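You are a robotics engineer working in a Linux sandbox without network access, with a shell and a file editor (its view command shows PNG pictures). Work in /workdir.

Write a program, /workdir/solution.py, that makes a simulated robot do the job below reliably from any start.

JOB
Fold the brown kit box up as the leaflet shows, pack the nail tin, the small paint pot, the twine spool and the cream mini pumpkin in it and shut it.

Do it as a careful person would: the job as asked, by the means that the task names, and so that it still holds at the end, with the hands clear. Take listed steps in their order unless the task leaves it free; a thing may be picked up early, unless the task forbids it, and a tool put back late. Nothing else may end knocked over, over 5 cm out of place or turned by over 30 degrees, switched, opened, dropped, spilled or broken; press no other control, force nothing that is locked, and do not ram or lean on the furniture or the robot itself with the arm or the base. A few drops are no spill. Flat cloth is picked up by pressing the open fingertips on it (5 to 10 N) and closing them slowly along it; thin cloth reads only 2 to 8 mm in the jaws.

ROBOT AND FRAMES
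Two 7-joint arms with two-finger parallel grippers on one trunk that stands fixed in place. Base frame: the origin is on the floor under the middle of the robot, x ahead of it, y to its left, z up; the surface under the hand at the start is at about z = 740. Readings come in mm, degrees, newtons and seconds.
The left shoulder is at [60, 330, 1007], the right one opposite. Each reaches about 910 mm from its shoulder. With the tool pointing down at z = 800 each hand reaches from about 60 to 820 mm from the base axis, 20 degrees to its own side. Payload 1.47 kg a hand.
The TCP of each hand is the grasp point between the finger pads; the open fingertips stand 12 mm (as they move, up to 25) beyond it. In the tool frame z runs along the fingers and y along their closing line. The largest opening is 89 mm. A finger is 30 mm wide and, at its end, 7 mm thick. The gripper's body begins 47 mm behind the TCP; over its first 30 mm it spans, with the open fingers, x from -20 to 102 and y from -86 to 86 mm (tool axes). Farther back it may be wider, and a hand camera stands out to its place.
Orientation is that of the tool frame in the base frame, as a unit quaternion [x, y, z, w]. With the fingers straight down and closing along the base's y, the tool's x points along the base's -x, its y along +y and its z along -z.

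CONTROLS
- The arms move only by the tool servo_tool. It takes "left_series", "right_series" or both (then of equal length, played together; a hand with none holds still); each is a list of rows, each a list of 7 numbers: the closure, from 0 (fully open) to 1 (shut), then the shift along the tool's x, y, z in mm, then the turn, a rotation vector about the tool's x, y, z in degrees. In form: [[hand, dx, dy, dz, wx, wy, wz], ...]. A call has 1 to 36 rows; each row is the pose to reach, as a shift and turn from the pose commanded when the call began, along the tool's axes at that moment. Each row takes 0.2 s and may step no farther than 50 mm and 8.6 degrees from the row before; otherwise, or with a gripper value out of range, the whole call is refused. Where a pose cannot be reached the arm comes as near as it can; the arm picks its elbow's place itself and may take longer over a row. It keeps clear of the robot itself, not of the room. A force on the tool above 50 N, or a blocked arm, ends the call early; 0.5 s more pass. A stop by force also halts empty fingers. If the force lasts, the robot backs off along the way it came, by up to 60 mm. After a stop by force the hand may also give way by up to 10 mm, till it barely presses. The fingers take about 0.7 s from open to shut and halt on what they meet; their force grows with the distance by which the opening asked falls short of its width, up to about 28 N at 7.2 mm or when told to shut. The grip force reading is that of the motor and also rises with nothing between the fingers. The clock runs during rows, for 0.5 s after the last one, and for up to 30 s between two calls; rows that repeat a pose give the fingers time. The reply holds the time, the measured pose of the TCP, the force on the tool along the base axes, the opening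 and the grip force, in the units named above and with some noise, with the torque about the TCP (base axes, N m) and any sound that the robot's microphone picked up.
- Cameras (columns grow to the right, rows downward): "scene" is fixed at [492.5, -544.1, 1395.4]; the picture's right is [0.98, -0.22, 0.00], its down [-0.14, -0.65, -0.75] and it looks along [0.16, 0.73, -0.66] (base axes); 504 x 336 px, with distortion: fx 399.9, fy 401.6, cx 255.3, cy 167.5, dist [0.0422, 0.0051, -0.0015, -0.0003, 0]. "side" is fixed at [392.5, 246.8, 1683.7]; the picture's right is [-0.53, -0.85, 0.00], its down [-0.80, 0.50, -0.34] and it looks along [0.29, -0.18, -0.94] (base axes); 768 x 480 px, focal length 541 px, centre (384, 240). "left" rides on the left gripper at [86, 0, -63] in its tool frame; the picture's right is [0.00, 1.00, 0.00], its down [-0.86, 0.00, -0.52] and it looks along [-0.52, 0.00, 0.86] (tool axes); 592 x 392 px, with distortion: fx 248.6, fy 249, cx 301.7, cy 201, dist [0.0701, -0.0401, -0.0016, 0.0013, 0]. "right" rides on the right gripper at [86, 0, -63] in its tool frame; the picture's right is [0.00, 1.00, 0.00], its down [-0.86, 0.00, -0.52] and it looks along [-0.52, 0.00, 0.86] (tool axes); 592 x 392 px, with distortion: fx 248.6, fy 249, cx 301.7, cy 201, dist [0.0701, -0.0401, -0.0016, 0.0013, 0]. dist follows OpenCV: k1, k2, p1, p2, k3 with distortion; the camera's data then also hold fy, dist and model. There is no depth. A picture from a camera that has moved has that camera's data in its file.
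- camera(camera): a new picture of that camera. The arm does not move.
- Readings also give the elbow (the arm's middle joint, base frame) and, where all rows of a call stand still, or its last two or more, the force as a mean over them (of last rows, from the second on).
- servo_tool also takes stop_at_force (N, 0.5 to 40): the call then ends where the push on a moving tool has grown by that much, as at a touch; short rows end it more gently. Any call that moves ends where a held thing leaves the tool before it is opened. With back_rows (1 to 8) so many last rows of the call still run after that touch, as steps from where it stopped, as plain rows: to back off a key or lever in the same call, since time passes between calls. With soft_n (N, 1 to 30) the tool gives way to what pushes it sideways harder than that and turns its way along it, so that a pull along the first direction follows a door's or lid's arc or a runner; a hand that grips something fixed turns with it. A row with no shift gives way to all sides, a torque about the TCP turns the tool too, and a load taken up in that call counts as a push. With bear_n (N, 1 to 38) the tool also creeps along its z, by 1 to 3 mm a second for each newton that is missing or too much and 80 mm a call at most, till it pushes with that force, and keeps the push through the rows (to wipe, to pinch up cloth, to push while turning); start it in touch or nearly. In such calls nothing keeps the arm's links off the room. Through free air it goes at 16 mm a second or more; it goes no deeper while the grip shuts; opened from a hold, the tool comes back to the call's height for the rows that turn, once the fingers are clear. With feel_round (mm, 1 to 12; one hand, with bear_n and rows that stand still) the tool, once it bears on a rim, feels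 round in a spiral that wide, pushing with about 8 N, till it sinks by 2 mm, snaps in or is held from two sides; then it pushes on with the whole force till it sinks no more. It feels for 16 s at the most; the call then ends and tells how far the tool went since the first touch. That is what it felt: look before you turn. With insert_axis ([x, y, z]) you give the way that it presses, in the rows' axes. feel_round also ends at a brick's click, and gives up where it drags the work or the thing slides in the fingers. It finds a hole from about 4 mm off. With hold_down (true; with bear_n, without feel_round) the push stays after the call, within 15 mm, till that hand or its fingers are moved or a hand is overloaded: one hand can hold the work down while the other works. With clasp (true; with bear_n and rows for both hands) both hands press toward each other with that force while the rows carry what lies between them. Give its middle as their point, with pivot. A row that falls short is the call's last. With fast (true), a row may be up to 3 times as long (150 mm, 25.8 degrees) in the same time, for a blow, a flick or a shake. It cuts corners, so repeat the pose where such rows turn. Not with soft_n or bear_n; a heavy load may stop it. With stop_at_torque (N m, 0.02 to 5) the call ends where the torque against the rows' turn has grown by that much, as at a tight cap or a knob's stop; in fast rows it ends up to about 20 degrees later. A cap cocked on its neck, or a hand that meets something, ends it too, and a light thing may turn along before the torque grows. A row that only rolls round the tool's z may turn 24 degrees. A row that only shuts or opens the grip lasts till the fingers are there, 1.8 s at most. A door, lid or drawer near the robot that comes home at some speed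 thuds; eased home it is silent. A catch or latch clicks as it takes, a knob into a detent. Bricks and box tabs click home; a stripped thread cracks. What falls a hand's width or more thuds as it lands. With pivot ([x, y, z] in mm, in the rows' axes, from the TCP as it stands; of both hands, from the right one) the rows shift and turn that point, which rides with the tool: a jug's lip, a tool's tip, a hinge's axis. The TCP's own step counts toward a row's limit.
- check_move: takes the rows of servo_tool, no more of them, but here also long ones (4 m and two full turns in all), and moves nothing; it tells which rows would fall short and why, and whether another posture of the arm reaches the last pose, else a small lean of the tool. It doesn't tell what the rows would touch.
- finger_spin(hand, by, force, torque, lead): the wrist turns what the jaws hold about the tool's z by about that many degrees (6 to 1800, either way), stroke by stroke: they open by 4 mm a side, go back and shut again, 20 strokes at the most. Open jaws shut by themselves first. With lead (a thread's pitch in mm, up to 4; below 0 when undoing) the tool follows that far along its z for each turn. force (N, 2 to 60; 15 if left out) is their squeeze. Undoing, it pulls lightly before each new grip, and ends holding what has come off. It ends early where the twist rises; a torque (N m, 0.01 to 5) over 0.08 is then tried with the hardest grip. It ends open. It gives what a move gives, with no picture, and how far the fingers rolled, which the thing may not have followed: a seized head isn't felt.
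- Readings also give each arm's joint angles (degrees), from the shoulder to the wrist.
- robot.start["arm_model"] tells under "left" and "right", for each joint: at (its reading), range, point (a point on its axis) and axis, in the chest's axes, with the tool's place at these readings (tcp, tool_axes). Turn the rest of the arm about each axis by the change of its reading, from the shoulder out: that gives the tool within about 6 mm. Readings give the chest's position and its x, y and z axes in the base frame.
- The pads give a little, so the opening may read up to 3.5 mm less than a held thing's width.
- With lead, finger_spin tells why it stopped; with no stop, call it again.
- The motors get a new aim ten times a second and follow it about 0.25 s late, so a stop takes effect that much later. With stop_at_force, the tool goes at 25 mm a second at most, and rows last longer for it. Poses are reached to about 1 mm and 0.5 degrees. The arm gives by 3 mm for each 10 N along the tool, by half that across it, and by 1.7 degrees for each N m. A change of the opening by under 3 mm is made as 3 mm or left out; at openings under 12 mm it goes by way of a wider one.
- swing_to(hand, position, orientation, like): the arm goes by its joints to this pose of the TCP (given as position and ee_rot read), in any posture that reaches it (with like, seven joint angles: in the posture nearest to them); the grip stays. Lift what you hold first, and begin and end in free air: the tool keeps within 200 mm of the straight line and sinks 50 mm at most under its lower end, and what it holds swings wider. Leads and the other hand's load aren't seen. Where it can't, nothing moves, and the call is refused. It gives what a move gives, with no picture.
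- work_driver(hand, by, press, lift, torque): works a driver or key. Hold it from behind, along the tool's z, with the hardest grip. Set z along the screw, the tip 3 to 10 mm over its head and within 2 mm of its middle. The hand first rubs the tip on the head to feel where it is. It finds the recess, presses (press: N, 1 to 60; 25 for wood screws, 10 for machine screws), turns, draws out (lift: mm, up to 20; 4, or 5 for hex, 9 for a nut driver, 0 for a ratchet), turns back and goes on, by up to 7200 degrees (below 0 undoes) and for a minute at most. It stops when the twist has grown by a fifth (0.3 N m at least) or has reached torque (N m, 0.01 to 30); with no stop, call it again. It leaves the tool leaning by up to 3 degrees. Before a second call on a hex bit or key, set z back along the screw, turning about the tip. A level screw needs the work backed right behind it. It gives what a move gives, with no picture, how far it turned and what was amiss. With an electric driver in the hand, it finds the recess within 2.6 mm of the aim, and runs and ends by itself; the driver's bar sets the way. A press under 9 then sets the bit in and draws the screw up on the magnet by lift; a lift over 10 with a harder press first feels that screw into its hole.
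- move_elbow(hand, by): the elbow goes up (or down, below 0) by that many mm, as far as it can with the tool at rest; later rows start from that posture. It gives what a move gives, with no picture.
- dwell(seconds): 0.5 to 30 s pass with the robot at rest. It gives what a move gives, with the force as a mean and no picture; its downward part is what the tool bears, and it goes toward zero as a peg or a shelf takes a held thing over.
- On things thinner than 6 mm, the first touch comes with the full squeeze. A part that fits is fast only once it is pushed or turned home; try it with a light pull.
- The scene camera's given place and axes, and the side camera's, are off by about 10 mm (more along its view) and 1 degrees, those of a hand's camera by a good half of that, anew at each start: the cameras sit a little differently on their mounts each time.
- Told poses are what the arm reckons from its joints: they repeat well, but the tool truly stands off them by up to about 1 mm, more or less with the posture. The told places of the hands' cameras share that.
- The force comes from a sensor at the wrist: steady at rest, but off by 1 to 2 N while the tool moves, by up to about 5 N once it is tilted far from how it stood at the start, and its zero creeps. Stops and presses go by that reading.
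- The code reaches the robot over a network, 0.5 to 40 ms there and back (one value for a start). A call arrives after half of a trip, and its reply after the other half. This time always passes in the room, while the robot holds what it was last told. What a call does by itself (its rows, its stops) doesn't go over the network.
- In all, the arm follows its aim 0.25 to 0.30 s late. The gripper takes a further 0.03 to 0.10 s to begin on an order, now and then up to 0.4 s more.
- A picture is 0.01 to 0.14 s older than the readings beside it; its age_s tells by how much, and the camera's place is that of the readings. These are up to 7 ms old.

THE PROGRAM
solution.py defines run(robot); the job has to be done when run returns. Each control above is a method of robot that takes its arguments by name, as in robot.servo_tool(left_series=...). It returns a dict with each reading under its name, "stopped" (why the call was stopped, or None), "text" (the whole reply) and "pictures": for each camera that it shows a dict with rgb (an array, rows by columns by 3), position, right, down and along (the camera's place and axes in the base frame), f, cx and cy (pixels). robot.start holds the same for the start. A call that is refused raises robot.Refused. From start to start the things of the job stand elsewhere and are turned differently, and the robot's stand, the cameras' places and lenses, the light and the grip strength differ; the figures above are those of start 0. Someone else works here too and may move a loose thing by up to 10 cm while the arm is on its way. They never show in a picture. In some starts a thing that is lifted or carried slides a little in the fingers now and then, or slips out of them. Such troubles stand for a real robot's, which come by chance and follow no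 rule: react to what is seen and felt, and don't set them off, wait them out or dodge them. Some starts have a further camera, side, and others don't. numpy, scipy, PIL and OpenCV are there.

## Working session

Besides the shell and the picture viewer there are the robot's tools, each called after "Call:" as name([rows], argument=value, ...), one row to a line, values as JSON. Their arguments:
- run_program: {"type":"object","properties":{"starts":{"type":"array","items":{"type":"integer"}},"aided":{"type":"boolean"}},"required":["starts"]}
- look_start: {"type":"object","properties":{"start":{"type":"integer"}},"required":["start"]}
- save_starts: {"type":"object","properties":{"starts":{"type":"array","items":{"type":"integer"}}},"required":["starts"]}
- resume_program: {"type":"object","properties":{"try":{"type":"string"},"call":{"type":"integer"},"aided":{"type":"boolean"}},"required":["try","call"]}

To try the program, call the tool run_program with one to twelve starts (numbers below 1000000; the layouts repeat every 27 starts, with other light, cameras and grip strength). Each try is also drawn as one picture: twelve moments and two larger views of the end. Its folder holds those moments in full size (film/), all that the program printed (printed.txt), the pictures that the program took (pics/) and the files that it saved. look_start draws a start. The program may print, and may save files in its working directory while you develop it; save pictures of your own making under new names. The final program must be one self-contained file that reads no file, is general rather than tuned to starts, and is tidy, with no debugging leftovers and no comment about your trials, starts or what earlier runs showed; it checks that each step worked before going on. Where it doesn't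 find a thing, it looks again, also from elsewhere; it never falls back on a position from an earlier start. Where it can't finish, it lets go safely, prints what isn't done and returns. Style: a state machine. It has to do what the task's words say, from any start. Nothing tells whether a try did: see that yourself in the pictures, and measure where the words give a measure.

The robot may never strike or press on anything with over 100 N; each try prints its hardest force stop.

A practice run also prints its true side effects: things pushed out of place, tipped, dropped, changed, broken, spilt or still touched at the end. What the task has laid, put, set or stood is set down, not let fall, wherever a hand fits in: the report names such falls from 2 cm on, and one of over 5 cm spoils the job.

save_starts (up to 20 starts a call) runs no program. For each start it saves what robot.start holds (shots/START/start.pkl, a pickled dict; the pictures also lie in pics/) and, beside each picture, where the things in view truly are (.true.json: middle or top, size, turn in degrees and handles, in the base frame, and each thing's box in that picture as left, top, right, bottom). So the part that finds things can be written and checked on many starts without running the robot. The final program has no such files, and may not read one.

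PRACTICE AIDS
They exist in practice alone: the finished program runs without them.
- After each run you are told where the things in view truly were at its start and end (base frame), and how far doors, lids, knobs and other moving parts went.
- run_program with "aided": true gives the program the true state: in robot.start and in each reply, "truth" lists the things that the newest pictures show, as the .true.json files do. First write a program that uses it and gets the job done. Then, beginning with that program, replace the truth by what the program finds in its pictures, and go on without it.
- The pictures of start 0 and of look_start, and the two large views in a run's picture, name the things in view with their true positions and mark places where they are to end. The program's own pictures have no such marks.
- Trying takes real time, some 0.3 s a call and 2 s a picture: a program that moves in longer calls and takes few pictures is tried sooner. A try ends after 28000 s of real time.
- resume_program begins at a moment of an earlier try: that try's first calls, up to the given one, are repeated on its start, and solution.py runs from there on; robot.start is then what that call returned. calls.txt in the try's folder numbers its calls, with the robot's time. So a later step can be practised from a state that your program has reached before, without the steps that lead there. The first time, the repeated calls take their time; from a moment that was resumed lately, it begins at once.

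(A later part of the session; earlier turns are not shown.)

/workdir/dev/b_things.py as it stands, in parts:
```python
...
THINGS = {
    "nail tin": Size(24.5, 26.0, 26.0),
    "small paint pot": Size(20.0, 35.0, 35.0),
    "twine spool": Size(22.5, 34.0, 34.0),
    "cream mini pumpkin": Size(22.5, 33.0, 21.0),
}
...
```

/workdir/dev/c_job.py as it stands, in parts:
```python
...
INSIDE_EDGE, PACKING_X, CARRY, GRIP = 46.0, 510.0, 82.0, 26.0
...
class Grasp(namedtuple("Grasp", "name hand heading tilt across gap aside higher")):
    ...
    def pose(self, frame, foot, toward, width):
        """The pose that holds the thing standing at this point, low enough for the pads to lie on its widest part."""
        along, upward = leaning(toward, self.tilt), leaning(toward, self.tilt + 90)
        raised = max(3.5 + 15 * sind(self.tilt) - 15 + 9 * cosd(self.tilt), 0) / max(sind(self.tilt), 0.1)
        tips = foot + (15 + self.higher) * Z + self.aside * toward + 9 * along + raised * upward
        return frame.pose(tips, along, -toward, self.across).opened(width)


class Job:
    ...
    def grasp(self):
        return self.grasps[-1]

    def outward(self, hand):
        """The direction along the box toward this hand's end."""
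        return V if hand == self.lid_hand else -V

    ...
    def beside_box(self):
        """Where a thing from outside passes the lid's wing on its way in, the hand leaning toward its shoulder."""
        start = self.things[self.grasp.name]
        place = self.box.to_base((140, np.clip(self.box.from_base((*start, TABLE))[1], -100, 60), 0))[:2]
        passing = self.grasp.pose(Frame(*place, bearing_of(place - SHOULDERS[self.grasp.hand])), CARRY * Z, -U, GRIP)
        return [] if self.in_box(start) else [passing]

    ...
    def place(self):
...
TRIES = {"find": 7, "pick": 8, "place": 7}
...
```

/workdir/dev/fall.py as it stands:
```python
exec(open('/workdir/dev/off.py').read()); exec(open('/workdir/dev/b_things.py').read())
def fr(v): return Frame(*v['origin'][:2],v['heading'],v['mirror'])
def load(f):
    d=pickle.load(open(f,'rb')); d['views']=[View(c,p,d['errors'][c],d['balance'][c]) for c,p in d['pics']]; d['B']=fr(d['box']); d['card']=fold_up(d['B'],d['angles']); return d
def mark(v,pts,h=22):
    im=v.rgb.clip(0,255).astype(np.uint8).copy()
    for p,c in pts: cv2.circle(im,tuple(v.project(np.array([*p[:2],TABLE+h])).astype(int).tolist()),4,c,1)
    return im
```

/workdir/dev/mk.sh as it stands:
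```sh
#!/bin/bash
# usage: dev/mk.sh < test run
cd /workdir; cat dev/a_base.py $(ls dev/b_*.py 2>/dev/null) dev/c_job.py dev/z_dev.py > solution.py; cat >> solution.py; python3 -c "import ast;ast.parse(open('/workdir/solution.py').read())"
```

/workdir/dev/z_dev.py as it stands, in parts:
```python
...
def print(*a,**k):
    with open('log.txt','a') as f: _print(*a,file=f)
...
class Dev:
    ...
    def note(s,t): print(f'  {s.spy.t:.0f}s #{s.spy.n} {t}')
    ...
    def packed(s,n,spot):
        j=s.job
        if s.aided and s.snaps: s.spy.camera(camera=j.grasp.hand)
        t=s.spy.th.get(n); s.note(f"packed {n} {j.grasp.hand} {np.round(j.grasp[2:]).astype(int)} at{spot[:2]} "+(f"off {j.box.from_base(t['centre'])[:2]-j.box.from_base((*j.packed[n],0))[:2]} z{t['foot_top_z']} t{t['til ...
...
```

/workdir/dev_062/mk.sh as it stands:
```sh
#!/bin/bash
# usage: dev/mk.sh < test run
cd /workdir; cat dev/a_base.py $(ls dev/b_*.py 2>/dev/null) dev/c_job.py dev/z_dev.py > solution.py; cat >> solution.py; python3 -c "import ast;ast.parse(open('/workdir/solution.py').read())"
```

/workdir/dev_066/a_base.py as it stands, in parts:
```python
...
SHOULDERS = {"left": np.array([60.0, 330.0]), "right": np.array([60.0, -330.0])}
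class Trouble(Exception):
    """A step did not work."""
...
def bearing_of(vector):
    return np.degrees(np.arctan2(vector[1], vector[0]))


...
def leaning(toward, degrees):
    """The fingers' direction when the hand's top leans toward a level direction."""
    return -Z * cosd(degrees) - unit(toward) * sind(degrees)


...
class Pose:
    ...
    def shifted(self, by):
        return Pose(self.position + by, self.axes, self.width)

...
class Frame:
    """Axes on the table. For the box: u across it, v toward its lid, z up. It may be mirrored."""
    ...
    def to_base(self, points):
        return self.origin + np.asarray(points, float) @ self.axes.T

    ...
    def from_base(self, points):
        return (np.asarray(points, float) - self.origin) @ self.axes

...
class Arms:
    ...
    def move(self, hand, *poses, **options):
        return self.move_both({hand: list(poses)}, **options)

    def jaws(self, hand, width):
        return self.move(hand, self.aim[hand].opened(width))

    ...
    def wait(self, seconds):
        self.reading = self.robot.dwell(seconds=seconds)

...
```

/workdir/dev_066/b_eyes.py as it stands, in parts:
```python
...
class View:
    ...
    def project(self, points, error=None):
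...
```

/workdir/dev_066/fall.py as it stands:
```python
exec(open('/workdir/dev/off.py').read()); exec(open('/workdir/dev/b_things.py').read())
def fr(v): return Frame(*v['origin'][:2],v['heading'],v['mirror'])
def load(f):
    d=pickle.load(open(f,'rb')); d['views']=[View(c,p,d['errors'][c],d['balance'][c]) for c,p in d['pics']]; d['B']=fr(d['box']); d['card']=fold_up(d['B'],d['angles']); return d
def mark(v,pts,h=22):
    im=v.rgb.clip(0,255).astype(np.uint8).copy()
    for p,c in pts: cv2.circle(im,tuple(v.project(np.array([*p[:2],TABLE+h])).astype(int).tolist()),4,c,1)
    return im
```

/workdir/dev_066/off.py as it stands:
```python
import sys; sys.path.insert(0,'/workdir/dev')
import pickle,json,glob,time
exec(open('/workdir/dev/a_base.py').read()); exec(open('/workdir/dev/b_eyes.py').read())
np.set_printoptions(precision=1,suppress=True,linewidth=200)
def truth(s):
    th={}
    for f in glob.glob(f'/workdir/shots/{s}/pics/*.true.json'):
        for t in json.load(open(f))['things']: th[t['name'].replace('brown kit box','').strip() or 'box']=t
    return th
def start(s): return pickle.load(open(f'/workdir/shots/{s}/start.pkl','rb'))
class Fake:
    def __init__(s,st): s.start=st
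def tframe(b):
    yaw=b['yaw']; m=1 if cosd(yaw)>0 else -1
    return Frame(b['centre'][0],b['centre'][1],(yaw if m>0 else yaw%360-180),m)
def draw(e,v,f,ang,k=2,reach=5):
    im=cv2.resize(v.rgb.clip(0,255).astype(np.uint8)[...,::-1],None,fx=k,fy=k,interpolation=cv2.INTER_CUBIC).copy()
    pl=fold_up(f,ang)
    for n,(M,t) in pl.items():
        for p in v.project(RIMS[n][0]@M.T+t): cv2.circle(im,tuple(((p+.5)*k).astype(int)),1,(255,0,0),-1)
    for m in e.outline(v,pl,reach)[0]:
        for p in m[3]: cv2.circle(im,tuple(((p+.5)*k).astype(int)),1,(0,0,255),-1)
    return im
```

```bash
cd /workdir; cat > dev/drop2.py <<'EOF'

def drop_hook(j):
    """practice only: the first time a thing is carried, it is let fall"""
    seed=int(abs(j.robot.start['left_position'][0]*10+j.robot.start['right_position'][1]*100))+DROP_SEED
    rng=np.random.default_rng(seed); done=Counter(); place=j.place; plan=j.plan_grasp
    def planning(n):
        g=plan(n)
        return g._replace(tilt=44) if g and n=='nail tin' and RIM and not done[n] else g
    def dropping():
        n,h=j.grasp[:2]; a=j.arms
        if done[n]>=DROP_WHAT.get(n,0): return place()
        done[n]+=1; kind=rng.choice(DROP_KINDS); R=rng.uniform
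        if kind=='top' and len(j.packed)<2: kind='edge'
        if n=='nail tin' and RIM and done[n]==1:
            p=j.box.to_base((*RIM[rng.integers(len(RIM))],0))[:2]+R(-10,10,2); f=Frame(*p,bearing_of(p-SHOULDERS[h])+R(-40,40))
            a.move(h,a.aim[h].shifted(70*Z),f.pose(150*Z,leaning(-U,0),U,GRIP),f.pose(150*Z,leaning(-U,-28),U,GRIP))
            a.move(h,f.pose(60*Z,leaning(-U,-28),U,GRIP)); a.move(h,f.pose(10*Z,leaning(-U,-28),U,GRIP),pace=4,stop_at_force=3)
            j.dev.note(f'DROP {n} rim at {p}'); a.carrying=None; a.jaws(h,70); a.wait(1); a.move(h,a.aim[h].shifted(100*Z)); a.jaws(h,GRIP); a.carrying=h
            raise Trouble('dropped on purpose')
        if kind=='top':
            q=list(j.packed.values()); at=j.box.from_base((*(np.mean(q,axis=0)*.5+.5*q[rng.integers(len(q))]+R(-12,12,2)),0))[:2]
        else: at={'edge':(R(68,98),R(-60,60)),'corner':(rng.choice([-1,1])*R(52,62),rng.choice([-R(44,52),R(46,54)])),'front':(R(-50,60),-R(60,82)),'back':(R(-50,60),R(62,110))}[kind]
        a.move(h,*j.beside_box(),j.grasp.pose(j.box,np.array([*at,CARRY]),j.outward(h),GRIP))
        j.dev.note(f'DROP {n} {kind} at {np.round(at)}')
        a.carrying=None; a.jaws(h,75); a.wait(1); a.move(h,a.aim[h].shifted(20*Z)); a.jaws(h,GRIP); a.carrying=h
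        raise Trouble('dropped on purpose')
    j.place=dropping; j.plan_grasp=planning
DROP_SEED=0; DROP_WHAT=dict.fromkeys(THINGS,1); DROP_KINDS=['edge','edge','top','top','corner','front','back']; RIM=None
Dev.HOOK=drop_hook; TRIES.update(place=14,find=8,pick=12); Dev.SNAPS=False
EOF
cat > dev/sl.sh <<'EOF'
#!/bin/bash
# short log from the first drop on
for d in "$@"; do echo "== $d"; awk '/DROP|Trouble/{p=1} p' /workdir/runs/$d/log.txt | grep -v " look\| things\|touch True [-0-9]\?[0-9]\.\|heard\|on purpose\|held thing left" | sed 's/cream mini //; s/small paint //; s/twine //; s/nail //; s/^ *//; s/#[0-9]* //; s/ z\[.*\]//' | cut -c1-${W:-130} | head -${N:-40}; done
EOF
chmod +x dev/sl.sh; (cat dev/drop2.py; echo "DROP_SEED=1") | dev/mk.sh
```

```text
(no output)
```

Call:
run_program(starts=[39,41,42,43,44,45], aided=true)

```text
start 39: the program crashed; ended at 543 s after 343 calls; force stops 0; side effects: nail tin was let fall 3 cm into its place; picture: runs/068_start39/film.png
truly, at the start (base frame, mm): brown kit box middle [594.0, -2.0, 741.0], turned 21.0 degrees; nail tin middle [836.0, 32.0, 753.0], turned -34.0 degrees; brown kit box inside top [594.0, 0.0, 743.0], turned 21.0 degrees; small paint pot middle [761.0, 181.0, 757.0], turned 152.0 degrees; twine spool middle [831.0, -187.0, 757.0], turned 125.0 degrees; cream mini pumpkin middle [738.0, -250.0, 758.0], turned -85.0 degrees; brown kit box left front ear middle [529.0, -142.0, 741.0], turned to -0.0 degrees (shut 90.0, open 0.0); brown kit box left lid wing middle [426.0, 158.0, 741.0], turned to 0.0 degrees (shut 90.0, open 0.0); brown kit box lid middle [521.0, 191.0, 741.0], turned to -0.0 degrees (shut 90.0, open 0.0); brown kit box lid flap middle [486.0, 281.0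, 741.0], turned to 0.0 degrees (shut 90.0, open 0.0); brown kit box left back ear middle [453.0, 57.0, 741.0], turned to 0.0 degrees (shut 90.0, open 0.0); brown kit box left side middle [491.0, -41.0, 741.0], turned to 0.0 degrees (shut 90.0, open 0.0); brown kit box back wall middle [556.0, 97.0, 741.0], turned to -0.0 degrees (shut 90.0, open 0.0); brown kit box right lid wing middle [613.0, 230.0, 741.0], turned to 0.0 degrees (shut 90.0, open 0.0); brown kit box wall top middle [642.0, -126.0, 741.0], turned to -0.0 degrees (shut 90.0, open 0.0); brown kit box inner wall middle [651.0, -151.0, 741.0], turned to 0.0 degrees (shut 90.0, open 0.0)
truly, at the end (base frame, mm): brown kit box middle [509.0, -65.0, 741.0], turned 0.0 degrees; nail tin middle [563.0, -141.0, 805.0], turned 27.0 degrees; brown kit box inside top [509.0, -63.0, 743.0], turned 0.0 degrees; small paint pot middle [761.0, 181.0, 757.0], turned 152.0 degrees; twine spool middle [831.0, -187.0, 757.0], turned 125.0 degrees; cream mini pumpkin middle [738.0, -250.0, 758.0], turned -85.0 degrees; brown kit box lid flap middle [510.0, 215.0, 795.0], turned to 79.5 degrees (shut 90.0, open 0.0); stake side middle [635.0, 400.0, 769.0], turned -90.0 degrees; brown kit box wall top middle [509.0, -143.0, 790.0], turned to 81.0 degrees (shut 90.0, open 0.0); brown kit box right lid wing middle [597.0, 140.0, 781.0], turned to 71.7 degrees (shut 90.0, open 0.0); large wheel middle [577.0, 460.0, 775.0], turned 180.0 degrees; brown kit box right front ear middle [567.0, -143.0, 766.0], turned to 89.6 degrees (shut 90.0, open 0.0); brown kit box front wall middle [509.0, -147.0, 766.0], turned to 89.5 degrees (shut 90.0, open 0.0); brown kit box inner wall middle [509.0, -140.0, 767.0], turned to 98.1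 degrees (shut 90.0, open 0.0); wheel rack middle [635.0, 430.0, 748.0], turned -90.0 degrees; brown kit box lid middle [510.0, 140.0, 763.0], turned to -1.3 degrees (shut 90.0, open 0.0)
truly, parts that move: brown kit box left front ear turns from 90 (shut) to 0 (open) degrees: -0 at the start, -0 to 145.8 on the way, 89.6 at the end; brown kit box left lid wing turns from 90 (shut) to 0 (open) degrees: 0 at the start, -0.7 to 126.5 on the way, 71.6 at the end; brown kit box lid turns from 90 (shut) to 0 (open) degrees: -0 at the start, -1.9 to 14.3 on the way, -1.3 at the end; brown kit box lid flap turns from 90 (shut) to 0 (open) degrees: 0 at the start, 0 to 139.6 on the way, 79.5 at the end; brown kit box left back ear turns from 90 (shut) to 0 (open) degrees: 0 at the start, 0 to 172 on the way, 97.4 at the end; brown kit box left side turns from 90 (shut) to 0 (open) degrees: 0 at the start, 0 to 132.8 on the way, 88.9 at the end; brown kit box back wall turns from 90 (shut) to 0 (open) degrees: -0 at the start, -0.5 to 33.7 on the way, 10.7 at the end; brown kit box right lid wing turns from 90 (shut) to 0 (open) degrees: 0 at the start, 0 to 126.7 on the way, 71.7 at the end
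Traceback (most recent call last):
  File "solution.py", line 1673, in run
    state = getattr(job, state)()
  File "solution.py", line 1273, in find
    self.find_astray(name, views)
    ~~~~~~~~~~~~~~~~^^^^^^^^^^^^^
  File "solution.py", line 1293, in find_astray
    for rough in sorted(find_fallen(views, name, cells, (3, 32), taken, 3), key=merit, reverse=True):
                        ~~~~~~~~~~~^^^^^^^^^^^^^^^^^^^^^^^^^^^^^^^^^^^^^^^
  File "solution.py", line 684, in find_fallen
    fit, shown = np.sum([outline_fit(view, edge, name, middles, axis) for view, edge in zip(views, edges)], axis=0)
                         ~~~~~~~~~~~^^^^^^^^^^^^^^^^^^^^^^^^^^^^^^^^^
  File "solution.py", line 656, in outline_fit
    seen = cv2.remap(edges, pixels.astype(np.float32), None, cv2.INTER_LINEAR)
cv2.error: OpenCV(4.12.0) /io/opencv/modules/imgproc/src/imgwarp.cpp:1713: error: (-215:Assertion failed) dst.cols < SHRT_MAX && dst.rows < SHRT_MAX && src.cols < SHRT_MAX && src.rows < SHRT_MAX in function 'remap'

start 41: the program ran to its end; ended at 779 s after 494 calls; force stops 0; side effects: kit nails was dropped, not set down; kit pumpkin was dropped, not set down; nail tin was let fall 8 cm into its place; cream mini pumpkin was let fall 7 cm into its place; picture: runs/068_start41/film.png
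truly, at the start (base frame, mm): brown kit box middle [577.0, 128.0, 741.0], turned 159.0 degrees; nail tin middle [814.0, 141.0, 753.0], turned -100.0 degrees; brown kit box inside top [576.0, 127.0, 743.0], turned 159.0 degrees; small paint pot middle [817.0, 226.0, 757.0], turned 43.0 degrees; twine spool middle [789.0, 30.0, 757.0], turned 63.0 degrees; cream mini pumpkin middle [696.0, -69.0, 758.0], turned 84.0 degrees; brown kit box right side middle [473.0, 168.0, 741.0], turned to 0.0 degrees (shut 90.0, open 0.0); brown kit box right front ear middle [512.0, 268.0, 741.0], turned to -0.0 degrees (shut 90.0, open 0.0); brown kit box right lid wing middle [408.0, -32.0, 741.0], turned to 0.0 degrees (shut 90.0, open 0.0); brown kit box right back ear middle [436.0, 69.0, 741.0], turned to 0.0 degrees (shut 90.0, open 0.0); brown kit box lid flap middle [469.0, -154.0, 741.0], turned to 0.0 degrees (shut 90.0, open 0.0); brown kit box lid middle [503.0, -64.0, 741.0], turned to 0.0 degrees (shut 90.0, open 0.0); brown kit box front wall middle [614.0, 227.0, 741.0], turned to -0.0 degrees (shut 90.0, open 0.0); brown kit box wall top middle [624.0, 253.0, 741.0], turned to -0.0 degrees (shut 90.0, open 0.0); brown kit box back wall middle [539.0, 29.0, 741.0], turned to -0.0 degrees (shut 90.0, open 0.0); brown kit box inner wall middle [634.0, 278.0, 741.0], turned to 0.0 degrees (shut 90.0, open 0.0)
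truly, at the end (base frame, mm): brown kit box inside top [509.0, 100.0, 743.0], turned 179.0 degrees; brown kit box wall top middle [510.0, 180.0, 790.0], turned to 79.0 degrees (shut 90.0, open 0.0); brown kit box front wall middle [510.0, 183.0, 766.0], turned to 89.5 degrees (shut 90.0, open 0.0); brown kit box inner wall middle [509.0, 176.0, 767.0], turned to 100.0 degrees (shut 90.0, open 0.0); brown kit box lid flap middle [509.0, 173.0, 767.0], turned to 88.5 degrees (shut 90.0, open 0.0); brown kit box lid middle [509.0, 96.0, 788.0], turned to 91.6 degrees (shut 90.0, open 0.0); brown kit box back wall middle [508.0, 20.0, 766.0], turned to 89.4 degrees (shut 90.0, open 0.0); brown kit box left lid wing middle [591.0, 98.0, 770.0], turned to 87.7 degrees (shut 90.0, open 0.0); brown kit box left side middle [596.0, 101.0, 766.0], turned to 89.3 degrees (shut 90.0, open 0.0); brown kit box right lid wing middle [426.0, 100.0, 770.0], turned to 87.8 degrees (shut 90.0, open 0.0); brown kit box right side middle [422.0, 102.0, 766.0], turned to 89.8 degrees (shut 90.0, open 0.0); stake side middle [585.0, 500.0, 769.0], turned -90.0 degrees; wheel rack middle [585.0, 530.0, 748.0], turned -90.0 degrees; large wheel middle [527.0, 560.0, 775.0], turned 180.0 degrees; small wheel middle [637.0, 560.0, 769.0], turned 0.0 degrees; wagon pumpkin middle [745.0, 530.0, 766.0], turned -90.0 degrees
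truly, parts that move: brown kit box right side turns from 90 (shut) to 0 (open) degrees: 0 at the start, 0 to 134.4 on the way, 89.8 at the end; brown kit box right front ear turns from 90 (shut) to 0 (open) degrees: -0 at the start, -0.5 to 146.7 on the way, 89.6 at the end; brown kit box right lid wing turns from 90 (shut) to 0 (open) degrees: 0 at the start, -0.5 to 126.4 on the way, 87.8 at the end; brown kit box right back ear turns from 90 (shut) to 0 (open) degrees: 0 at the start, -0.4 to 172 on the way, 96 at the end; brown kit box lid flap turns from 90 (shut) to 0 (open) degrees: 0 at the start, 0 to 139.7 on the way, 88.5 at the end; brown kit box lid turns from 90 (shut) to 0 (open) degrees: 0 at the start, -2.2 to 91.6 on the way, 91.6 at the end; brown kit box front wall turns from 90 (shut) to 0 (open) degrees: -0 at the start, -0 to 90.1 on the way, 89.5 at the end; brown kit box wall top turns from 90 (shut) to 0 (open) degrees: -0 at the start, -0 to 81.7 on the way, 79 at the end

start 42: the program ran to its end; ended at 776 s after 491 calls; force stops 0; side effects: none; picture: runs/068_start42/film.png
truly, at the start (base frame, mm): brown kit box middle [544.0, 51.0, 741.0], turned 169.0 degrees; nail tin middle [733.0, 9.0, 753.0], turned -32.0 degrees; brown kit box inside top [544.0, 50.0, 743.0], turned 169.0 degrees; small paint pot middle [772.0, 210.0, 757.0], turned -19.0 degrees; twine spool middle [787.0, 92.0, 757.0], turned 103.0 degrees; cream mini pumpkin middle [818.0, -106.0, 758.0], turned 15.0 degrees; brown kit box right lid wing middle [407.0, -136.0, 741.0], turned to 0.0 degrees (shut 90.0, open 0.0); brown kit box lid middle [506.0, -151.0, 741.0], turned to 0.0 degrees (shut 90.0, open 0.0); brown kit box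 right back ear middle [416.0, -32.0, 741.0], turned to 0.0 degrees (shut 90.0, open 0.0); brown kit box lid flap middle [488.0, -246.0, 741.0], turned to 0.0 degrees (shut 90.0, open 0.0); brown kit box back wall middle [525.0, -53.0, 741.0], turned to -0.0 degrees (shut 90.0, open 0.0); brown kit box right front ear middle [455.0, 177.0, 741.0], turned to -0.0 degrees (shut 90.0, open 0.0); brown kit box left lid wing middle [604.0, -173.0, 741.0], turned to 0.0 degrees (shut 90.0, open 0.0); brown kit box left back ear middle [633.0, -73.0, 741.0], turned to 0.0 degrees (shut 90.0, open 0.0); brown kit box right side middle [435.0, 72.0, 741.0], turned to 0.0 degrees (shut 90.0, open 0.0); brown kit box wall top middle [569.0, 182.0, 741.0], turned to -0.0 degrees (shut 90.0, open 0.0)
truly, at the end (base frame, mm): brown kit box middle [507.0, 70.0, 741.0], turned -180.0 degrees; brown kit box inside top [507.0, 68.0, 743.0], turned -180.0 degrees; brown kit box wall top middle [507.0, 148.0, 790.0], turned to 80.3 degrees (shut 90.0, open 0.0); brown kit box lid flap middle [507.0, 141.0, 769.0], turned to 89.9 degrees (shut 90.0, open 0.0); brown kit box front wall middle [507.0, 152.0, 766.0], turned to 89.5 degrees (shut 90.0, open 0.0); brown kit box inner wall middle [507.0, 145.0, 767.0], turned to 98.8 degrees (shut 90.0, open 0.0); brown kit box lid middle [507.0, 65.0, 789.0], turned to 90.4 degrees (shut 90.0, open 0.0); brown kit box back wall middle [507.0, -12.0, 766.0], turned to 90.1 degrees (shut 90.0, open 0.0); brown kit box left lid wing middle [590.0, 68.0, 770.0], turned to 87.7 degrees (shut 90.0, open 0.0); brown kit box left side middle [594.0, 70.0, 766.0], turned to 89.2 degrees (shut 90.0, open 0.0); brown kit box right lid wing middle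 [424.0, 68.0, 770.0], turned to 87.7 degrees (shut 90.0, open 0.0); brown kit box right side middle [420.0, 69.0, 766.0], turned to 89.5 degrees (shut 90.0, open 0.0); stake side middle [585.0, 550.0, 769.0], turned -90.0 degrees; wheel rack middle [585.0, 580.0, 748.0], turned -90.0 degrees; kit box leaflet middle [975.0, 100.0, 873.0], turned -88.0 degrees; large wheel middle [527.0, 610.0, 775.0], turned 180.0 degrees
truly, parts that move: brown kit box right lid wing turns from 90 (shut) to 0 (open) degrees: 0 at the start, 0 to 126.3 on the way, 87.7 at the end; brown kit box lid turns from 90 (shut) to 0 (open) degrees: 0 at the start, -2.3 to 90.4 on the way, 90.4 at the end; brown kit box right back ear turns from 90 (shut) to 0 (open) degrees: 0 at the start, -1.1 to 167 on the way, 95.2 at the end; brown kit box lid flap turns from 90 (shut) to 0 (open) degrees: 0 at the start, 0 to 139.7 on the way, 89.9 at the end; brown kit box back wall turns from 90 (shut) to 0 (open) degrees: -0 at the start, -0.7 to 90.7 on the way, 90.1 at the end; brown kit box right front ear turns from 90 (shut) to 0 (open) degrees: -0 at the start, -1.1 to 146.3 on the way, 89.6 at the end; brown kit box left lid wing turns from 90 (shut) to 0 (open) degrees: 0 at the start, 0 to 126.8 on the way, 87.7 at the end; brown kit box left back ear turns from 90 (shut) to 0 (open) degrees: 0 at the start, -1.3 to 171.1 on the way, 96 at the end

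start 43: the program ran to its end; ended at 844 s after 558 calls; force stops 0; side effects: kit nails was dropped, not set down; kit twine was dropped, not set down; nail tin was let fall 8 cm into its place; twine spool was let fall 7 cm into its place; picture: runs/068_start43/film.png
truly, at the start (base frame, mm): brown kit box middle [595.0, 48.0, 741.0], turned 20.0 degrees; nail tin middle [744.0, 214.0, 753.0], turned -7.0 degrees; brown kit box inside top [594.0, 50.0, 743.0], turned 20.0 degrees; small paint pot middle [813.0, -30.0, 757.0], turned -82.0 degrees; twine spool middle [806.0, 67.0, 757.0], turned -80.0 degrees; cream mini pumpkin middle [714.0, -199.0, 758.0], turned 131.0 degrees; brown kit box left front ear middle [528.0, -90.0, 741.0], turned to -0.0 degrees (shut 90.0, open 0.0); brown kit box left lid wing middle [429.0, 211.0, 741.0], turned to 0.0 degrees (shut 90.0, open 0.0); brown kit box lid middle [525.0, 242.0, 741.0], turned to 0.0 degrees (shut 90.0, open 0.0); brown kit box lid flap middle [492.0, 332.0, 741.0], turned to 0.0 degrees (shut 90.0, open 0.0); brown kit box left back ear middle [455.0, 109.0, 741.0], turned to 0.0 degrees (shut 90.0, open 0.0); brown kit box left side middle [491.0, 10.0, 741.0], turned to 0.0 degrees (shut 90.0, open 0.0); brown kit box back wall middle [559.0, 148.0, 741.0], turned to -0.0 degrees (shut 90.0, open 0.0); brown kit box inner wall middle [649.0, -102.0, 741.0], turned to 0.0 degrees (shut 90.0, open 0.0); brown kit box wall top middle [640.0, -77.0, 741.0], turned to -0.0 degrees (shut 90.0, open 0.0); brown kit box front wall middle [631.0, -51.0, 741.0], turned to -0.0 degrees (shut 90.0, open 0.0)
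truly, at the end (base frame, mm): brown kit box middle [509.0, -63.0, 741.0], turned 0.0 degrees; nail tin middle [495.0, -35.0, 756.0], turned -96.0 degrees; brown kit box inside top [509.0, -61.0, 743.0], turned 0.0 degrees; small paint pot middle [444.0, -110.0, 763.0], turned -2.0 degrees; twine spool middle [571.0, -27.0, 766.0], turned 180.0 degrees; cream mini pumpkin middle [714.0, -199.0, 758.0], turned 131.0 degrees; brown kit box wall top middle [509.0, -141.0, 790.0], turned to 81.8 degrees (shut 90.0, open 0.0); brown kit box inner wall middle [509.0, -137.0, 767.0], turned to 97.3 degrees (shut 90.0, open 0.0); brown kit box front wall middle [509.0, -144.0, 766.0], turned to 89.5 degrees (shut 90.0, open 0.0); brown kit box left side middle [422.0, -62.0, 766.0], turned to 88.9 degrees (shut 90.0, open 0.0); brown kit box lid flap middle [511.0, 218.0, 795.0], turned to 79.4 degrees (shut 90.0, open 0.0); brown kit box left back ear middle [450.0, 15.0, 766.0], turned to 93.0 degrees (shut 90.0, open 0.0); brown kit box right side middle [596.0, -63.0, 766.0], turned to 88.8 degrees (shut 90.0, open 0.0); brown kit box right back ear middle [570.0, 12.0, 766.0], turned to 96.7 degrees (shut 90.0, open 0.0); brown kit box left lid wing middle [423.0, 142.0, 781.0], turned to 72.0 degrees (shut 90.0, open 0.0); brown kit box back wall middle [510.0, 43.0, 746.0], turned to 10.9 degrees (shut 90.0, open 0.0)
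truly, parts that move: brown kit box left front ear turns from 90 (shut) to 0 (open) degrees: -0 at the start, -2.5 to 145.9 on the way, 89.6 at the end; brown kit box left lid wing turns from 90 (shut) to 0 (open) degrees: 0 at the start, 0 to 127 on the way, 72 at the end; brown kit box lid turns from 90 (shut) to 0 (open) degrees: 0 at the start, -2 to 13.9 on the way, -1.5 at the end; brown kit box lid flap turns from 90 (shut) to 0 (open) degrees: 0 at the start, 0 to 139.6 on the way, 79.4 at the end; brown kit box left back ear turns from 90 (shut) to 0 (open) degrees: 0 at the start, -2.5 to 162.5 on the way, 93 at the end; brown kit box left side turns from 90 (shut) to 0 (open) degrees: 0 at the start, 0 to 135.6 on the way, 88.9 at the end; brown kit box back wall turns from 90 (shut) to 0 (open) degrees: -0 at the start, -0.4 to 32.5 on the way, 10.9 at the end; brown kit box inner wall turns from 90 (shut) to 0 (open) degrees: 0 at the start, 0 to 110.9 on the way, 97.3 at the end

start 44: the program crashed; ended at 727 s after 479 calls; force stops 0; side effects: kit nails was dropped, not set down; nail tin was let fall 7 cm into its place; picture: runs/068_start44/film.png
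truly, at the start (base frame, mm): brown kit box middle [598.0, 99.0, 741.0], turned 30.0 degrees; nail tin middle [773.0, 195.0, 753.0], turned 43.0 degrees; brown kit box inside top [597.0, 100.0, 743.0], turned 30.0 degrees; small paint pot middle [818.0, -23.0, 757.0], turned 129.0 degrees; twine spool middle [829.0, 51.0, 757.0], turned -26.0 degrees; cream mini pumpkin middle [810.0, -172.0, 758.0], turned -62.0 degrees; brown kit box back wall middle [545.0, 190.0, 741.0], turned to -0.0 degrees (shut 90.0, open 0.0); brown kit box left back ear middle [450.0, 135.0, 741.0], turned to 0.0 degrees (shut 90.0, open 0.0); brown kit box lid middle [496.0, 278.0, 741.0], turned to -0.0 degrees (shut 90.0, open 0.0); brown kit box left lid wing middle [407.0, 230.0, 741.0], turned to 0.0 degrees (shut 90.0, open 0.0); brown kit box left side middle [502.0, 44.0, 741.0], turned to 0.0 degrees (shut 90.0, open 0.0); brown kit box right back ear middle [642.0, 245.0, 741.0], turned to 0.0 degrees (shut 90.0, open 0.0); brown kit box right lid wing middle [581.0, 330.0, 741.0], turned to 0.0 degrees (shut 90.0, open 0.0); brown kit box lid flap middle [448.0, 361.0, 741.0], turned to 0.0 degrees (shut 90.0, open 0.0); brown kit box right side middle [694.0, 153.0, 741.0], turned to -0.0 degrees (shut 90.0, open 0.0); brown kit box front wall middle [650.0, 7.0, 741.0], turned to -0.0 degrees (shut 90.0, open 0.0)
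truly, at the end (base frame, mm): brown kit box middle [507.0, -64.0, 741.0], turned 0.0 degrees; nail tin middle [445.0, -31.0, 770.0], turned -77.0 degrees; brown kit box inside top [507.0, -62.0, 743.0], turned 0.0 degrees; small paint pot middle [525.0, -31.0, 763.0], turned 2.0 degrees; twine spool middle [469.0, -85.0, 766.0], turned 0.0 degrees; cream mini pumpkin middle [569.0, -21.0, 760.0], turned -9.0 degrees; brown kit box lid flap middle [508.0, 216.0, 794.0], turned to 79.2 degrees (shut 90.0, open 0.0); brown kit box wall top middle [506.0, -143.0, 790.0], turned to 80.4 degrees (shut 90.0, open 0.0); brown kit box right lid wing middle [595.0, 140.0, 780.0], turned to 71.5 degrees (shut 90.0, open 0.0); brown kit box right front ear middle [564.0, -143.0, 766.0], turned to 89.6 degrees (shut 90.0, open 0.0); brown kit box front wall middle [506.0, -146.0, 766.0], turned to 89.5 degrees (shut 90.0, open 0.0); brown kit box inner wall middle [506.0, -139.0, 767.0], turned to 98.6 degrees (shut 90.0, open 0.0); brown kit box lid middle [507.0, 140.0, 762.0], turned to -1.2 degrees (shut 90.0, open 0.0); brown kit box left front ear middle [449.0, -142.0, 766.0], turned to 89.6 degrees (shut 90.0, open 0.0); brown kit box left lid wing middle [420.0, 141.0, 780.0], turned to 71.4 degrees (shut 90.0, open 0.0); brown kit box right side middle [594.0, -65.0, 766.0], turned to 88.9 degrees (shut 90.0, open 0.0)
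truly, parts that move: brown kit box back wall turns from 90 (shut) to 0 (open) degrees: -0 at the start, -0.1 to 33.2 on the way, 10.3 at the end; brown kit box left back ear turns from 90 (shut) to 0 (open) degrees: 0 at the start, 0 to 169.9 on the way, 92.3 at the end; brown kit box lid turns from 90 (shut) to 0 (open) degrees: -0 at the start, -2 to 15 on the way, -1.2 at the end; brown kit box left lid wing turns from 90 (shut) to 0 (open) degrees: 0 at the start, -0.7 to 126.5 on the way, 71.4 at the end; brown kit box left side turns from 90 (shut) to 0 (open) degrees: 0 at the start, 0 to 132.5 on the way, 88.7 at the end; brown kit box right back ear turns from 90 (shut) to 0 (open) degrees: 0 at the start, -1.9 to 171.8 on the way, 97.7 at the end; brown kit box right lid wing turns from 90 (shut) to 0 (open) degrees: 0 at the start, 0 to 126.6 on the way, 71.5 at the end; brown kit box lid flap turns from 90 (shut) to 0 (open) degrees: 0 at the start, 0 to 139.5 on the way, 79.2 at the end
Traceback (most recent call last):
  File "solution.py", line 1673, in run
    state = getattr(job, state)()
  File "solution.py", line 1273, in find
    self.find_astray(name, views)
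    ~~~~~~~~~~~~~~~~^^^^^^^^^^^^^
  File "solution.py", line 1293, in find_astray
    for rough in sorted(find_fallen(views, name, cells, (3, 32), taken, 3), key=merit, reverse=True):
                        ~~~~~~~~~~~^^^^^^^^^^^^^^^^^^^^^^^^^^^^^^^^^^^^^^^
  File "solution.py", line 684, in find_fallen
    fit, shown = np.sum([outline_fit(view, edge, name, middles, axis) for view, edge in zip(views, edges)], axis=0)
                         ~~~~~~~~~~~^^^^^^^^^^^^^^^^^^^^^^^^^^^^^^^^^
  File "solution.py", line 656, in outline_fit
    seen = cv2.remap(edges, pixels.astype(np.float32), None, cv2.INTER_LINEAR)
cv2.error: OpenCV(4.12.0) /io/opencv/modules/imgproc/src/imgwarp.cpp:1713: error: (-215:Assertion failed) dst.cols < SHRT_MAX && dst.rows < SHRT_MAX && src.cols < SHRT_MAX && src.rows < SHRT_MAX in function 'remap'

start 45: the program crashed; ended at 638 s after 399 calls; force stops 0; side effects: nail tin was let fall 3 cm into its place; picture: runs/068_start45/film.png
truly, at the start (base frame, mm): brown kit box middle [632.0, 261.0, 741.0], turned 179.0 degrees; nail tin middle [817.0, 202.0, 753.0], turned 19.0 degrees; brown kit box inside top [632.0, 259.0, 743.0], turned 179.0 degrees; small paint pot middle [811.0, 123.0, 757.0], turned -28.0 degrees; twine spool middle [846.0, 44.0, 757.0], turned 17.0 degrees; cream mini pumpkin middle [793.0, -105.0, 758.0], turned 58.0 degrees; brown kit box right side middle [521.0, 262.0, 741.0], turned to 0.0 degrees (shut 90.0, open 0.0); brown kit box right back ear middle [520.0, 157.0, 741.0], turned to 0.0 degrees (shut 90.0, open 0.0); brown kit box right lid wing middle [528.0, 53.0, 741.0], turned to 0.0 degrees (shut 90.0, open 0.0); brown kit box right front ear middle [523.0, 370.0, 741.0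], turned to -0.0 degrees (shut 90.0, open 0.0); brown kit box lid flap middle [627.0, -42.0, 741.0], turned to 0.0 degrees (shut 90.0, open 0.0); brown kit box back wall middle [630.0, 155.0, 741.0], turned to -0.0 degrees (shut 90.0, open 0.0); brown kit box lid middle [629.0, 54.0, 741.0], turned to 0.0 degrees (shut 90.0, open 0.0); brown kit box front wall middle [633.0, 366.0, 741.0], turned to -0.0 degrees (shut 90.0, open 0.0); brown kit box wall top middle [634.0, 394.0, 741.0], turned to -0.0 degrees (shut 90.0, open 0.0)
truly, at the end (base frame, mm): brown kit box middle [509.0, 64.0, 741.0], turned 180.0 degrees; nail tin middle [590.0, 120.0, 804.0], turned -63.0 degrees; brown kit box inside top [509.0, 63.0, 743.0], turned 180.0 degrees; small paint pot middle [544.0, 87.0, 763.0], turned 177.0 degrees; twine spool middle [474.0, 87.0, 766.0], turned 0.0 degrees; cream mini pumpkin middle [793.0, -105.0, 758.0], turned 58.0 degrees; brown kit box left lid wing middle [597.0, -141.0, 779.0], turned to 71.7 degrees (shut 90.0, open 0.0); brown kit box lid flap middle [509.0, -217.0, 792.0], turned to 79.5 degrees (shut 90.0, open 0.0); brown kit box wall top middle [509.0, 143.0, 790.0], turned to 80.2 degrees (shut 90.0, open 0.0); brown kit box front wall middle [509.0, 146.0, 766.0], turned to 89.5 degrees (shut 90.0, open 0.0); brown kit box inner wall middle [509.0, 139.0, 767.0], turned to 98.8 degrees (shut 90.0, open 0.0); brown kit box left side middle [596.0, 64.0, 766.0], turned to 88.8 degrees (shut 90.0, open 0.0); brown kit box lid middle [509.0, -140.0, 761.0], turned to -1.6 degrees (shut 90.0, open 0.0); napkin holder middle [630.0, -505.0, 774.0], turned -90.0 degrees; kit box leaflet middle [1004.0, 150.0, 873.0], turned -95.0 degrees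; brown kit box left back ear middle [569.0, -10.0, 766.0], turned to 98.0 degrees (shut 90.0, open 0.0)
truly, parts that move: brown kit box right side turns from 90 (shut) to 0 (open) degrees: 0 at the start, 0 to 134.1 on the way, 88.8 at the end; brown kit box right back ear turns from 90 (shut) to 0 (open) degrees: 0 at the start, 0 to 168.4 on the way, 95.9 at the end; brown kit box right lid wing turns from 90 (shut) to 0 (open) degrees: 0 at the start, -0.6 to 126.4 on the way, 71.5 at the end; brown kit box right front ear turns from 90 (shut) to 0 (open) degrees: -0 at the start, -0.1 to 146.8 on the way, 89.6 at the end; brown kit box lid flap turns from 90 (shut) to 0 (open) degrees: 0 at the start, 0 to 139.7 on the way, 79.5 at the end; brown kit box back wall turns from 90 (shut) to 0 (open) degrees: -0 at the start, -0.7 to 34.4 on the way, 10 at the end; brown kit box lid turns from 90 (shut) to 0 (open) degrees: 0 at the start, -1.7 to 14 on the way, -1.6 at the end; brown kit box front wall turns from 90 (shut) to 0 (open) degrees: -0 at the start, -0 to 90.3 on the way, 89.5 at the end
Traceback (most recent call last):
  File "solution.py", line 1673, in run
    state = getattr(job, state)()
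  File "solution.py", line 1273, in find
    self.find_astray(name, views)
    ~~~~~~~~~~~~~~~~^^^^^^^^^^^^^
  File "solution.py", line 1293, in find_astray
    for rough in sorted(find_fallen(views, name, cells, (3, 32), taken, 3), key=merit, reverse=True):
                        ~~~~~~~~~~~^^^^^^^^^^^^^^^^^^^^^^^^^^^^^^^^^^^^^^^
  File "solution.py", line 684, in find_fallen
    fit, shown = np.sum([outline_fit(view, edge, name, middles, axis) for view, edge in zip(views, edges)], axis=0)
                         ~~~~~~~~~~~^^^^^^^^^^^^^^^^^^^^^^^^^^^^^^^^^
  File "solution.py", line 656, in outline_fit
    seen = cv2.remap(edges, pixels.astype(np.float32), None, cv2.INTER_LINEAR)
cv2.error: OpenCV(4.12.0) /io/opencv/modules/imgproc/src/imgwarp.cpp:1713: error: (-215:Assertion failed) dst.cols < SHRT_MAX && dst.rows < SHRT_MAX && src.cols < SHRT_MAX && src.rows < SHRT_MAX in function 'remap'
```

```bash
cd /workdir; dev/sl.sh 068_start39 068_start41 068_start42 068_start43 068_start44 068_start45 | grep -v "^[0-9]*s plans.*12, 0, 0)$"
```

```text
== 068_start39
Trouble in pick: the tin is no longer where it was
462s DROP tin front at [ 53. -77.]
492s above l tin 0.24>0.28 uv[81. 15.] L9 b0 | e95.9 foot47 t10 y117
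494s above l tin 0.24>0.27 uv[77. 48.] L18 b0 | e126.9 foot47 t10 y117
500s above l tin 0.24>0.19 uv[-105.  146.] L0 b30 | e272.7 foot47 t10 y117
Trouble in find: the tin can't be seen
524s above l tin 0.26>0.30 uv[ 82. -12.] L0 b0 | e70.4 foot47 t10 y117
528s above l tin 0.26>0.25 uv[ 65. -75.] L0 bNone | e12.5 foot47 t10 y117
531s above l tin 0.25>0.27 uv[79. 25.] L36 b0 | e105.0 foot47 t10 y117
Trouble in find: the tin can't be seen
== 068_start41
423s DROP spool back at [-34.  94.]
455s above spool 0.41>0.39 uv[-32.  93.] L9 bNone | e2.8 foot3 t9 y82
458s above spool 0.26>0.20 uv[-82. 107.] L36 bNone | e49.8 foot3 t9 y82
461s above spool 0.29>0.20 uv[-114.  262.] L9 b60 | e184.3 foot3 t9 y82
461s plans spool:('l', -71, 0, 45, 12, -7, 0)
489s packed spool left [-71   0  45  12  -7   0] at[-37. -22.] off [-0.8  5.1] t0
508s DROP tin corner at [ 55. -46.]
535s above l tin 0.59>0.59 uv[ 57. -47.] L3 bNone | e0.7 foot3 t0 y101
535s plans l tin:None
535s LEFT tin
556s DROP pot edge at [78. -9.]
584s above t pot 0.43>0.48 uv[13. 80.] L3 b150 | e0.7 foot-6 t92 y146
584s plans t pot:('l', 330, 0, 40, 12, 7, 0)
609s packed pot left [330   0  40  12   7   0] at[-37.  34.] off [0.3 2.2] t87
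630s DROP pumpkin edge at [ 71. -32.]
654s above mpkin 0.58>0.67 uv[  2. -46.] L9 bNone | e1.8 foot-8 t147 y50
654s inbox t pot 0.41 moved 5 e3
654s plans mpkin:None
654s LEFT pumpkin
Trouble in tuck_flap: the lid is not where it should be
725s stand 90 76
Trouble in tuck_flap: the lid is not where it should be
754s stand 90 76
The box is folded, packed and shut.
== 068_start42
426s DROP pumpkin edge at [97. 48.]
453s above mpkin 0.59>0.65 uv[ 208. -148.] L0 bNone | e1.1 foot0 t0 y101
478s packed pumpkin left [-10   0  45  12   0   0] at[-37. -22.] off [0.5 1.6] t0
497s DROP spool edge at [74. 52.]
526s above spool 0.47>0.50 uv[61. 16.] L3 b0 | e0.1 foot-6 t90 y175
551s packed spool right [ 0  0 45 12  0  0] at[ 37. -22.] off [0.3 1.3] t90
573s DROP tin back at [15. 84.]
602s above l tin 0.40>0.40 uv[11. 26.] L3 b165 | e2.5 foot-8 t87 y155
604s above l tin 0.28>0.28 uv[78. 50.] L15 b0 | e73.0 foot-8 t87 y155
608s above l tin 0.26>0.28 uv[-113.  -55.] L30 b90 | e145.5 foot-8 t87 y155
636s above l tin 0.59>0.59 uv[56. 38.] L3 bNone | e0.8 foot3 t0 y120
636s plans l tin:None
636s LEFT tin
655s DROP pot edge at [93.  2.]
681s above t pot 0.45>0.55 uv[122.   1.] L3 b0 | e1.2 foot-3 t87 y0
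708s packed pot right [ 0  2 40 12  0  0] at[-37.  34.] off [-1.4  1.3] t87
The box is folded, packed and shut.
== 068_start43
443s DROP pot edge at [ 89. -21.]
473s above t pot 0.47>0.56 uv[115.  -5.] L3 b0 | e2.4 foot-9 t87 y6
501s packed pot right [ 0  0 40 12  0  0] at[-37.  34.] off [ 1.1 -0.3] t87
522s DROP spool edge at [71. 57.]
553s above spool 0.52>0.55 uv[43. 36.] L3 b90 | e2.2 foot-5 t90 y89
553s plans spool:('l', 270, 0, 45, 7, 0, 8)
565s short 23
Trouble in pick: the fingers came down on something
588s above spool 0.49>0.52 uv[41. 35.] L3 b90 | e1.2 foot-5 t90 y89
588s plans spool:('r', 90, 0, 45, 12, 0, 8)
598s short 20
Trouble in pick: the fingers came down on something
623s above spool 0.53>0.53 uv[41. 36.] L3 b90 | e1.1 foot-5 t90 y89
626s above spool 0.26>0.26 uv[-22.  31.] L21 b105 | e62.5 foot-5 t90 y89
628s above spool 0.27>0.27 uv[-108.  -42.] L9 b0 | e167.4 foot-5 t90 y89
628s plans spool:('l', 270, 0, 45, 12, 0, 8)
628s LEFT spool
649s DROP tin top at [32. 24.]
677s above l tin 0.35>0.36 uv[-70.  25.] L0 b90 | e54.3 foot3 t180 y174
680s above l tin 0.29>0.29 uv[62. 47.] L27 bNone | e80.4 foot3 t180 y174
683s above l tin 0.25>0.21 uv[-39.   0.] L33 b15 | e36.0 foot3 t180 y174
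683s inbox t pot 0.30 moved 105 e135
683s inbox spool 0.49 moved 18 e1
712s above l tin 0.38>0.41 uv[-69. -14.] L0 b90 | e66.6 foot3 t180 y174
716s above l tin 0.29>0.28 uv[69. 54.] L33 bNone | e88.7 foot3 t180 y174
719s above l tin 0.25>0.26 uv[-129.  -70.] L21 b0 | e149.2 foot3 t180 y174
719s inbox t pot 0.28 moved 30 e69
750s above l tin 0.44>0.45 uv[-70. -54.] L0 b90 | e97.3 foot3 t180 y174
752s above l tin 0.26>0.25 uv[-55. -34.] L21 b45 | e72.8 foot3 t180 y174
755s above l tin 0.28>0.29 uv[62. 45.] L24 bNone | e79.7 foot3 t180 y174
755s inbox t pot 0.29 moved 30 e97
Trouble in topple: the tin does not tip over
787s above l tin 0.45>0.45 uv[-71. -53.] L0 b90 | e97.5 foot3 t180 y174
790s above l tin 0.28>0.27 uv[-44. -26.] L21 b90 | e60.4 foot3 t180 y174
793s above l tin 0.28>0.29 uv[65. 54.] L36 bNone | e84.5 foot3 t180 y174
793s inbox t pot 0.31 moved 26 e88
Trouble in topple: the tin does not tip over
823s above l tin 0.46>0.44 uv[-72. -55.] L3 b90 | e99.3 foot3 t180 y174
827s above l tin 0.27>0.28 uv[-57. -37.] L18 b45 | e76.0 foot3 t180 y174
== 068_start44
439s DROP pot edge at [87. 24.]
468s above t pot 0.53>0.54 uv[125.  25.] L3 b0 | e1.0 foot-8 t87 y176
494s packed pot left [ 0  0 40 12  0  0] at[-37.  34.] off [-1.2 -0.6] t87
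514s DROP spool edge at [90. -2.]
543s above spool 0.51>0.60 uv[109.   2.] L0 b0 | e0.4 foot-4 t90 y0
567s packed spool right [ 0  0 45 12  0  0] at[-37. -22.] off [-1.7  1.4] t90
585s DROP pumpkin back at [39. 82.]
608s above mpkin 0.52>0.59 uv[-7. 89.] L12 bNone | e3.0 foot-11 t137 y171
633s packed pumpkin left [25  0 45 12  0  0] at[37. 34.] off [4.6 0.8] t147
653s DROP tin corner at [-59.  50.]
680s above l tin 0.26>0.31 uv[-56.  30.] L21 bNone | e8.1 foot-3 t125 y13
683s above l tin 0.27>0.30 uv[69. 49.] L24 bNone | e132.8 foot-3 t125 y13
688s above l tin 0.25>0.22 uv[-142.  193.] L42 b0 | e178.4 foot-3 t125 y13
Trouble in find: the tin can't be seen
712s above l tin 0.27>0.24 uv[-14.   6.] L42 b75 | e56.2 foot-3 t125 y13
714s above l tin 0.27>0.30 uv[-55.  31.] L21 bNone | e8.7 foot-3 t125 y13
716s above l tin 0.28>0.31 uv[67. 48.] L21 bNone | e130.8 foot-3 t125 y13
Trouble in find: the tin can't be seen
== 068_start45
453s DROP spool edge at [82.  9.]
482s above spool 0.49>0.50 uv[62.  9.] L3 b0 | e0.2 foot-6 t90 y0
508s packed spool right [ 0  0 45 12  0  0] at[-37. -22.] off [ 0.9 -0.5] t90
548s above t pot 0.40>0.47 uv[201. -34.] L0 b165 | e1.2 foot-6 t87 y159
574s packed pot left [345   2  40  12   0   0] at[ 37. -22.] off [-3.3  0.1] t87
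593s DROP tin edge at [ 82. -53.]
622s above l tin 0.30>0.25 uv[-8. 11.] L33 b90 | e109.4 foot49 t4 y27
625s above l tin 0.27>0.27 uv[ 80. -50.] L42 bNone | e4.8 foot49 t4 y27
628s above l tin 0.26>0.28 uv[81. 18.] L12 b0 | e72.3 foot49 t4 y27
Trouble in find: the tin can't be seen
```

```bash
cd /workdir; grep "short\|plans spool" runs/068_start43/log.txt | cut -c1-60; awk '$1>=340 && $1<=376' runs/068_start43/moves.txt | grep "pick" | sed 's/ q\[[^]]*\]//g' | cut -c1-150; ls runs/068_start43/above* | head -4; ls runs/068_start43/pics | awk -F_ '$1>=335 && $1<=378' | grep png | tr '\n' ' '
```

```text
  553s #340 plans spool:('l', 270, 0, 45, 7, 0, 8)
  565s #345 short 23
  588s #364 plans spool:('r', 90, 0, 45, 12, 0, 8)
  598s #370 short 20
  628s #395 plans spool:('l', 270, 0, 45, 12, 0, 8)
342 pick:1406 swing 559.6 |F [ -82.8 -264.3  214.9] F[-1.2 -0.1  0.3] w88.7 |L [ 43.   37.4 224.5] F[-0.5 -0.3 -0.3] w88.7
343 pick:1406 servo 561.6 |F [ -82.8 -264.3  214.9] F[-1.  -0.2  0.1] w88.7 |L [ 42.5  34.8 119. ] F[-0.2 -0.6 -0.5] w59.2
344 pick:1407 servo 562.5 |F [ -82.8 -264.4  214.9] F[-1.3 -0.1 -0.2] w88.7 |L [43.3 34.7 68.9] F[-0.  -0.3  0. ] w59.2
345 pick:1414 servo 564.6 |F [ -82.8 -264.4  214.9] F[-1.3 -0.3 -0.3] w88.7 |L [43.3 34.2 42.5] F[-0.6 -0.5  0.5] w59.2
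367 pick:1406 swing 594.2 |F [ 40.8  35.4 221.7] F[-1.2 -0.3 -0.1] w88.7 |L [-74.5 396.3 213.4] F[-0.2 -1.  -0.2] w86.4
368 pick:1406 servo 595.4 |F [ 40.9  34.7 121. ] F[-1.2 -0.3 -0.2] w68.8 |L [-74.6 396.3 213.5] F[-0.3 -1.1 -0.1] w86.4
369 pick:1407 servo 596.4 |F [40.8 35.4 70.8] F[-0.9 -0.2  0.4] w68.8 |L [-74.5 396.3 213.5] F[-0.2 -1.2 -0.2] w86.4
370 pick:1414 servo 598.5 |F [41.3 35.3 41.7] F[-1.1  0.1  0.7] w68.8 |L [-74.5 396.3 213.5] F[-0.2 -1.2 -0.2] w86.4
runs/068_start43/above21.pkl
runs/068_start43/above26.pkl
runs/068_start43/above29.pkl
runs/068_start43/above32.pkl
350_left.png 352_left.png 367_left.png 368_right.png 369_scene.png 370_side.png 371_left.png 372_right.png 375_left.png 376_right.png 
```

```bash
cd /workdir; cat > /tmp/v1.py <<'EOF'
exec(open('/workdir/dev/fall.py').read())
ims=[]
for f in sys.argv[1:]:
    d=load('/workdir/runs/'+f+'.pkl'); v=d['views'][-1]; c=v.project(d['B'].to_base((0,0,20))); x,y=np.clip(c,(130,110),(462,282)).astype(int)
    im=v.rgb.clip(0,255).astype(np.uint8)[y-110:y+110,x-130:x+130,::-1]; ims.append(cv2.resize(im,None,fx=1.6,fy=1.6,interpolation=cv2.INTER_CUBIC))
    print(f,{n[-5:]:(d['B'].from_base(t['centre']).round().tolist(),t['tilt'],t['yaw']) for n,t in d['th'].items() if n in THINGS and abs(t['centre'][0]-510)<130})
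cv2.imwrite('/workdir/pics/a.png',np.hstack(ims))
EOF
python3 /tmp/v1.py 068_start43/above21 068_start43/above26 068_start44/$(ls runs/068_start44 | grep above | sed -n 4p | sed 's/.pkl//')
```

```text
068_start43/above21 {'t pot': ([114.0, -7.0, 20.0], 87, -84.0)}
068_start43/above26 {'t pot': ([-36.0, 34.0, 23.0], 87, 9.0), 'spool': ([41.0, 36.0, 26.0], 90, 179.0)}
068_start44/above36 {'l tin': ([-63.0, 33.0, 30.0], 125, -77.0), 't pot': ([17.0, 33.0, 23.0], 87, 2.0), 'spool': ([-39.0, -21.0, 26.0], 90, 0.0), 'mpkin': ([61.0, 44.0, 20.0], 147, -9.0)}
```

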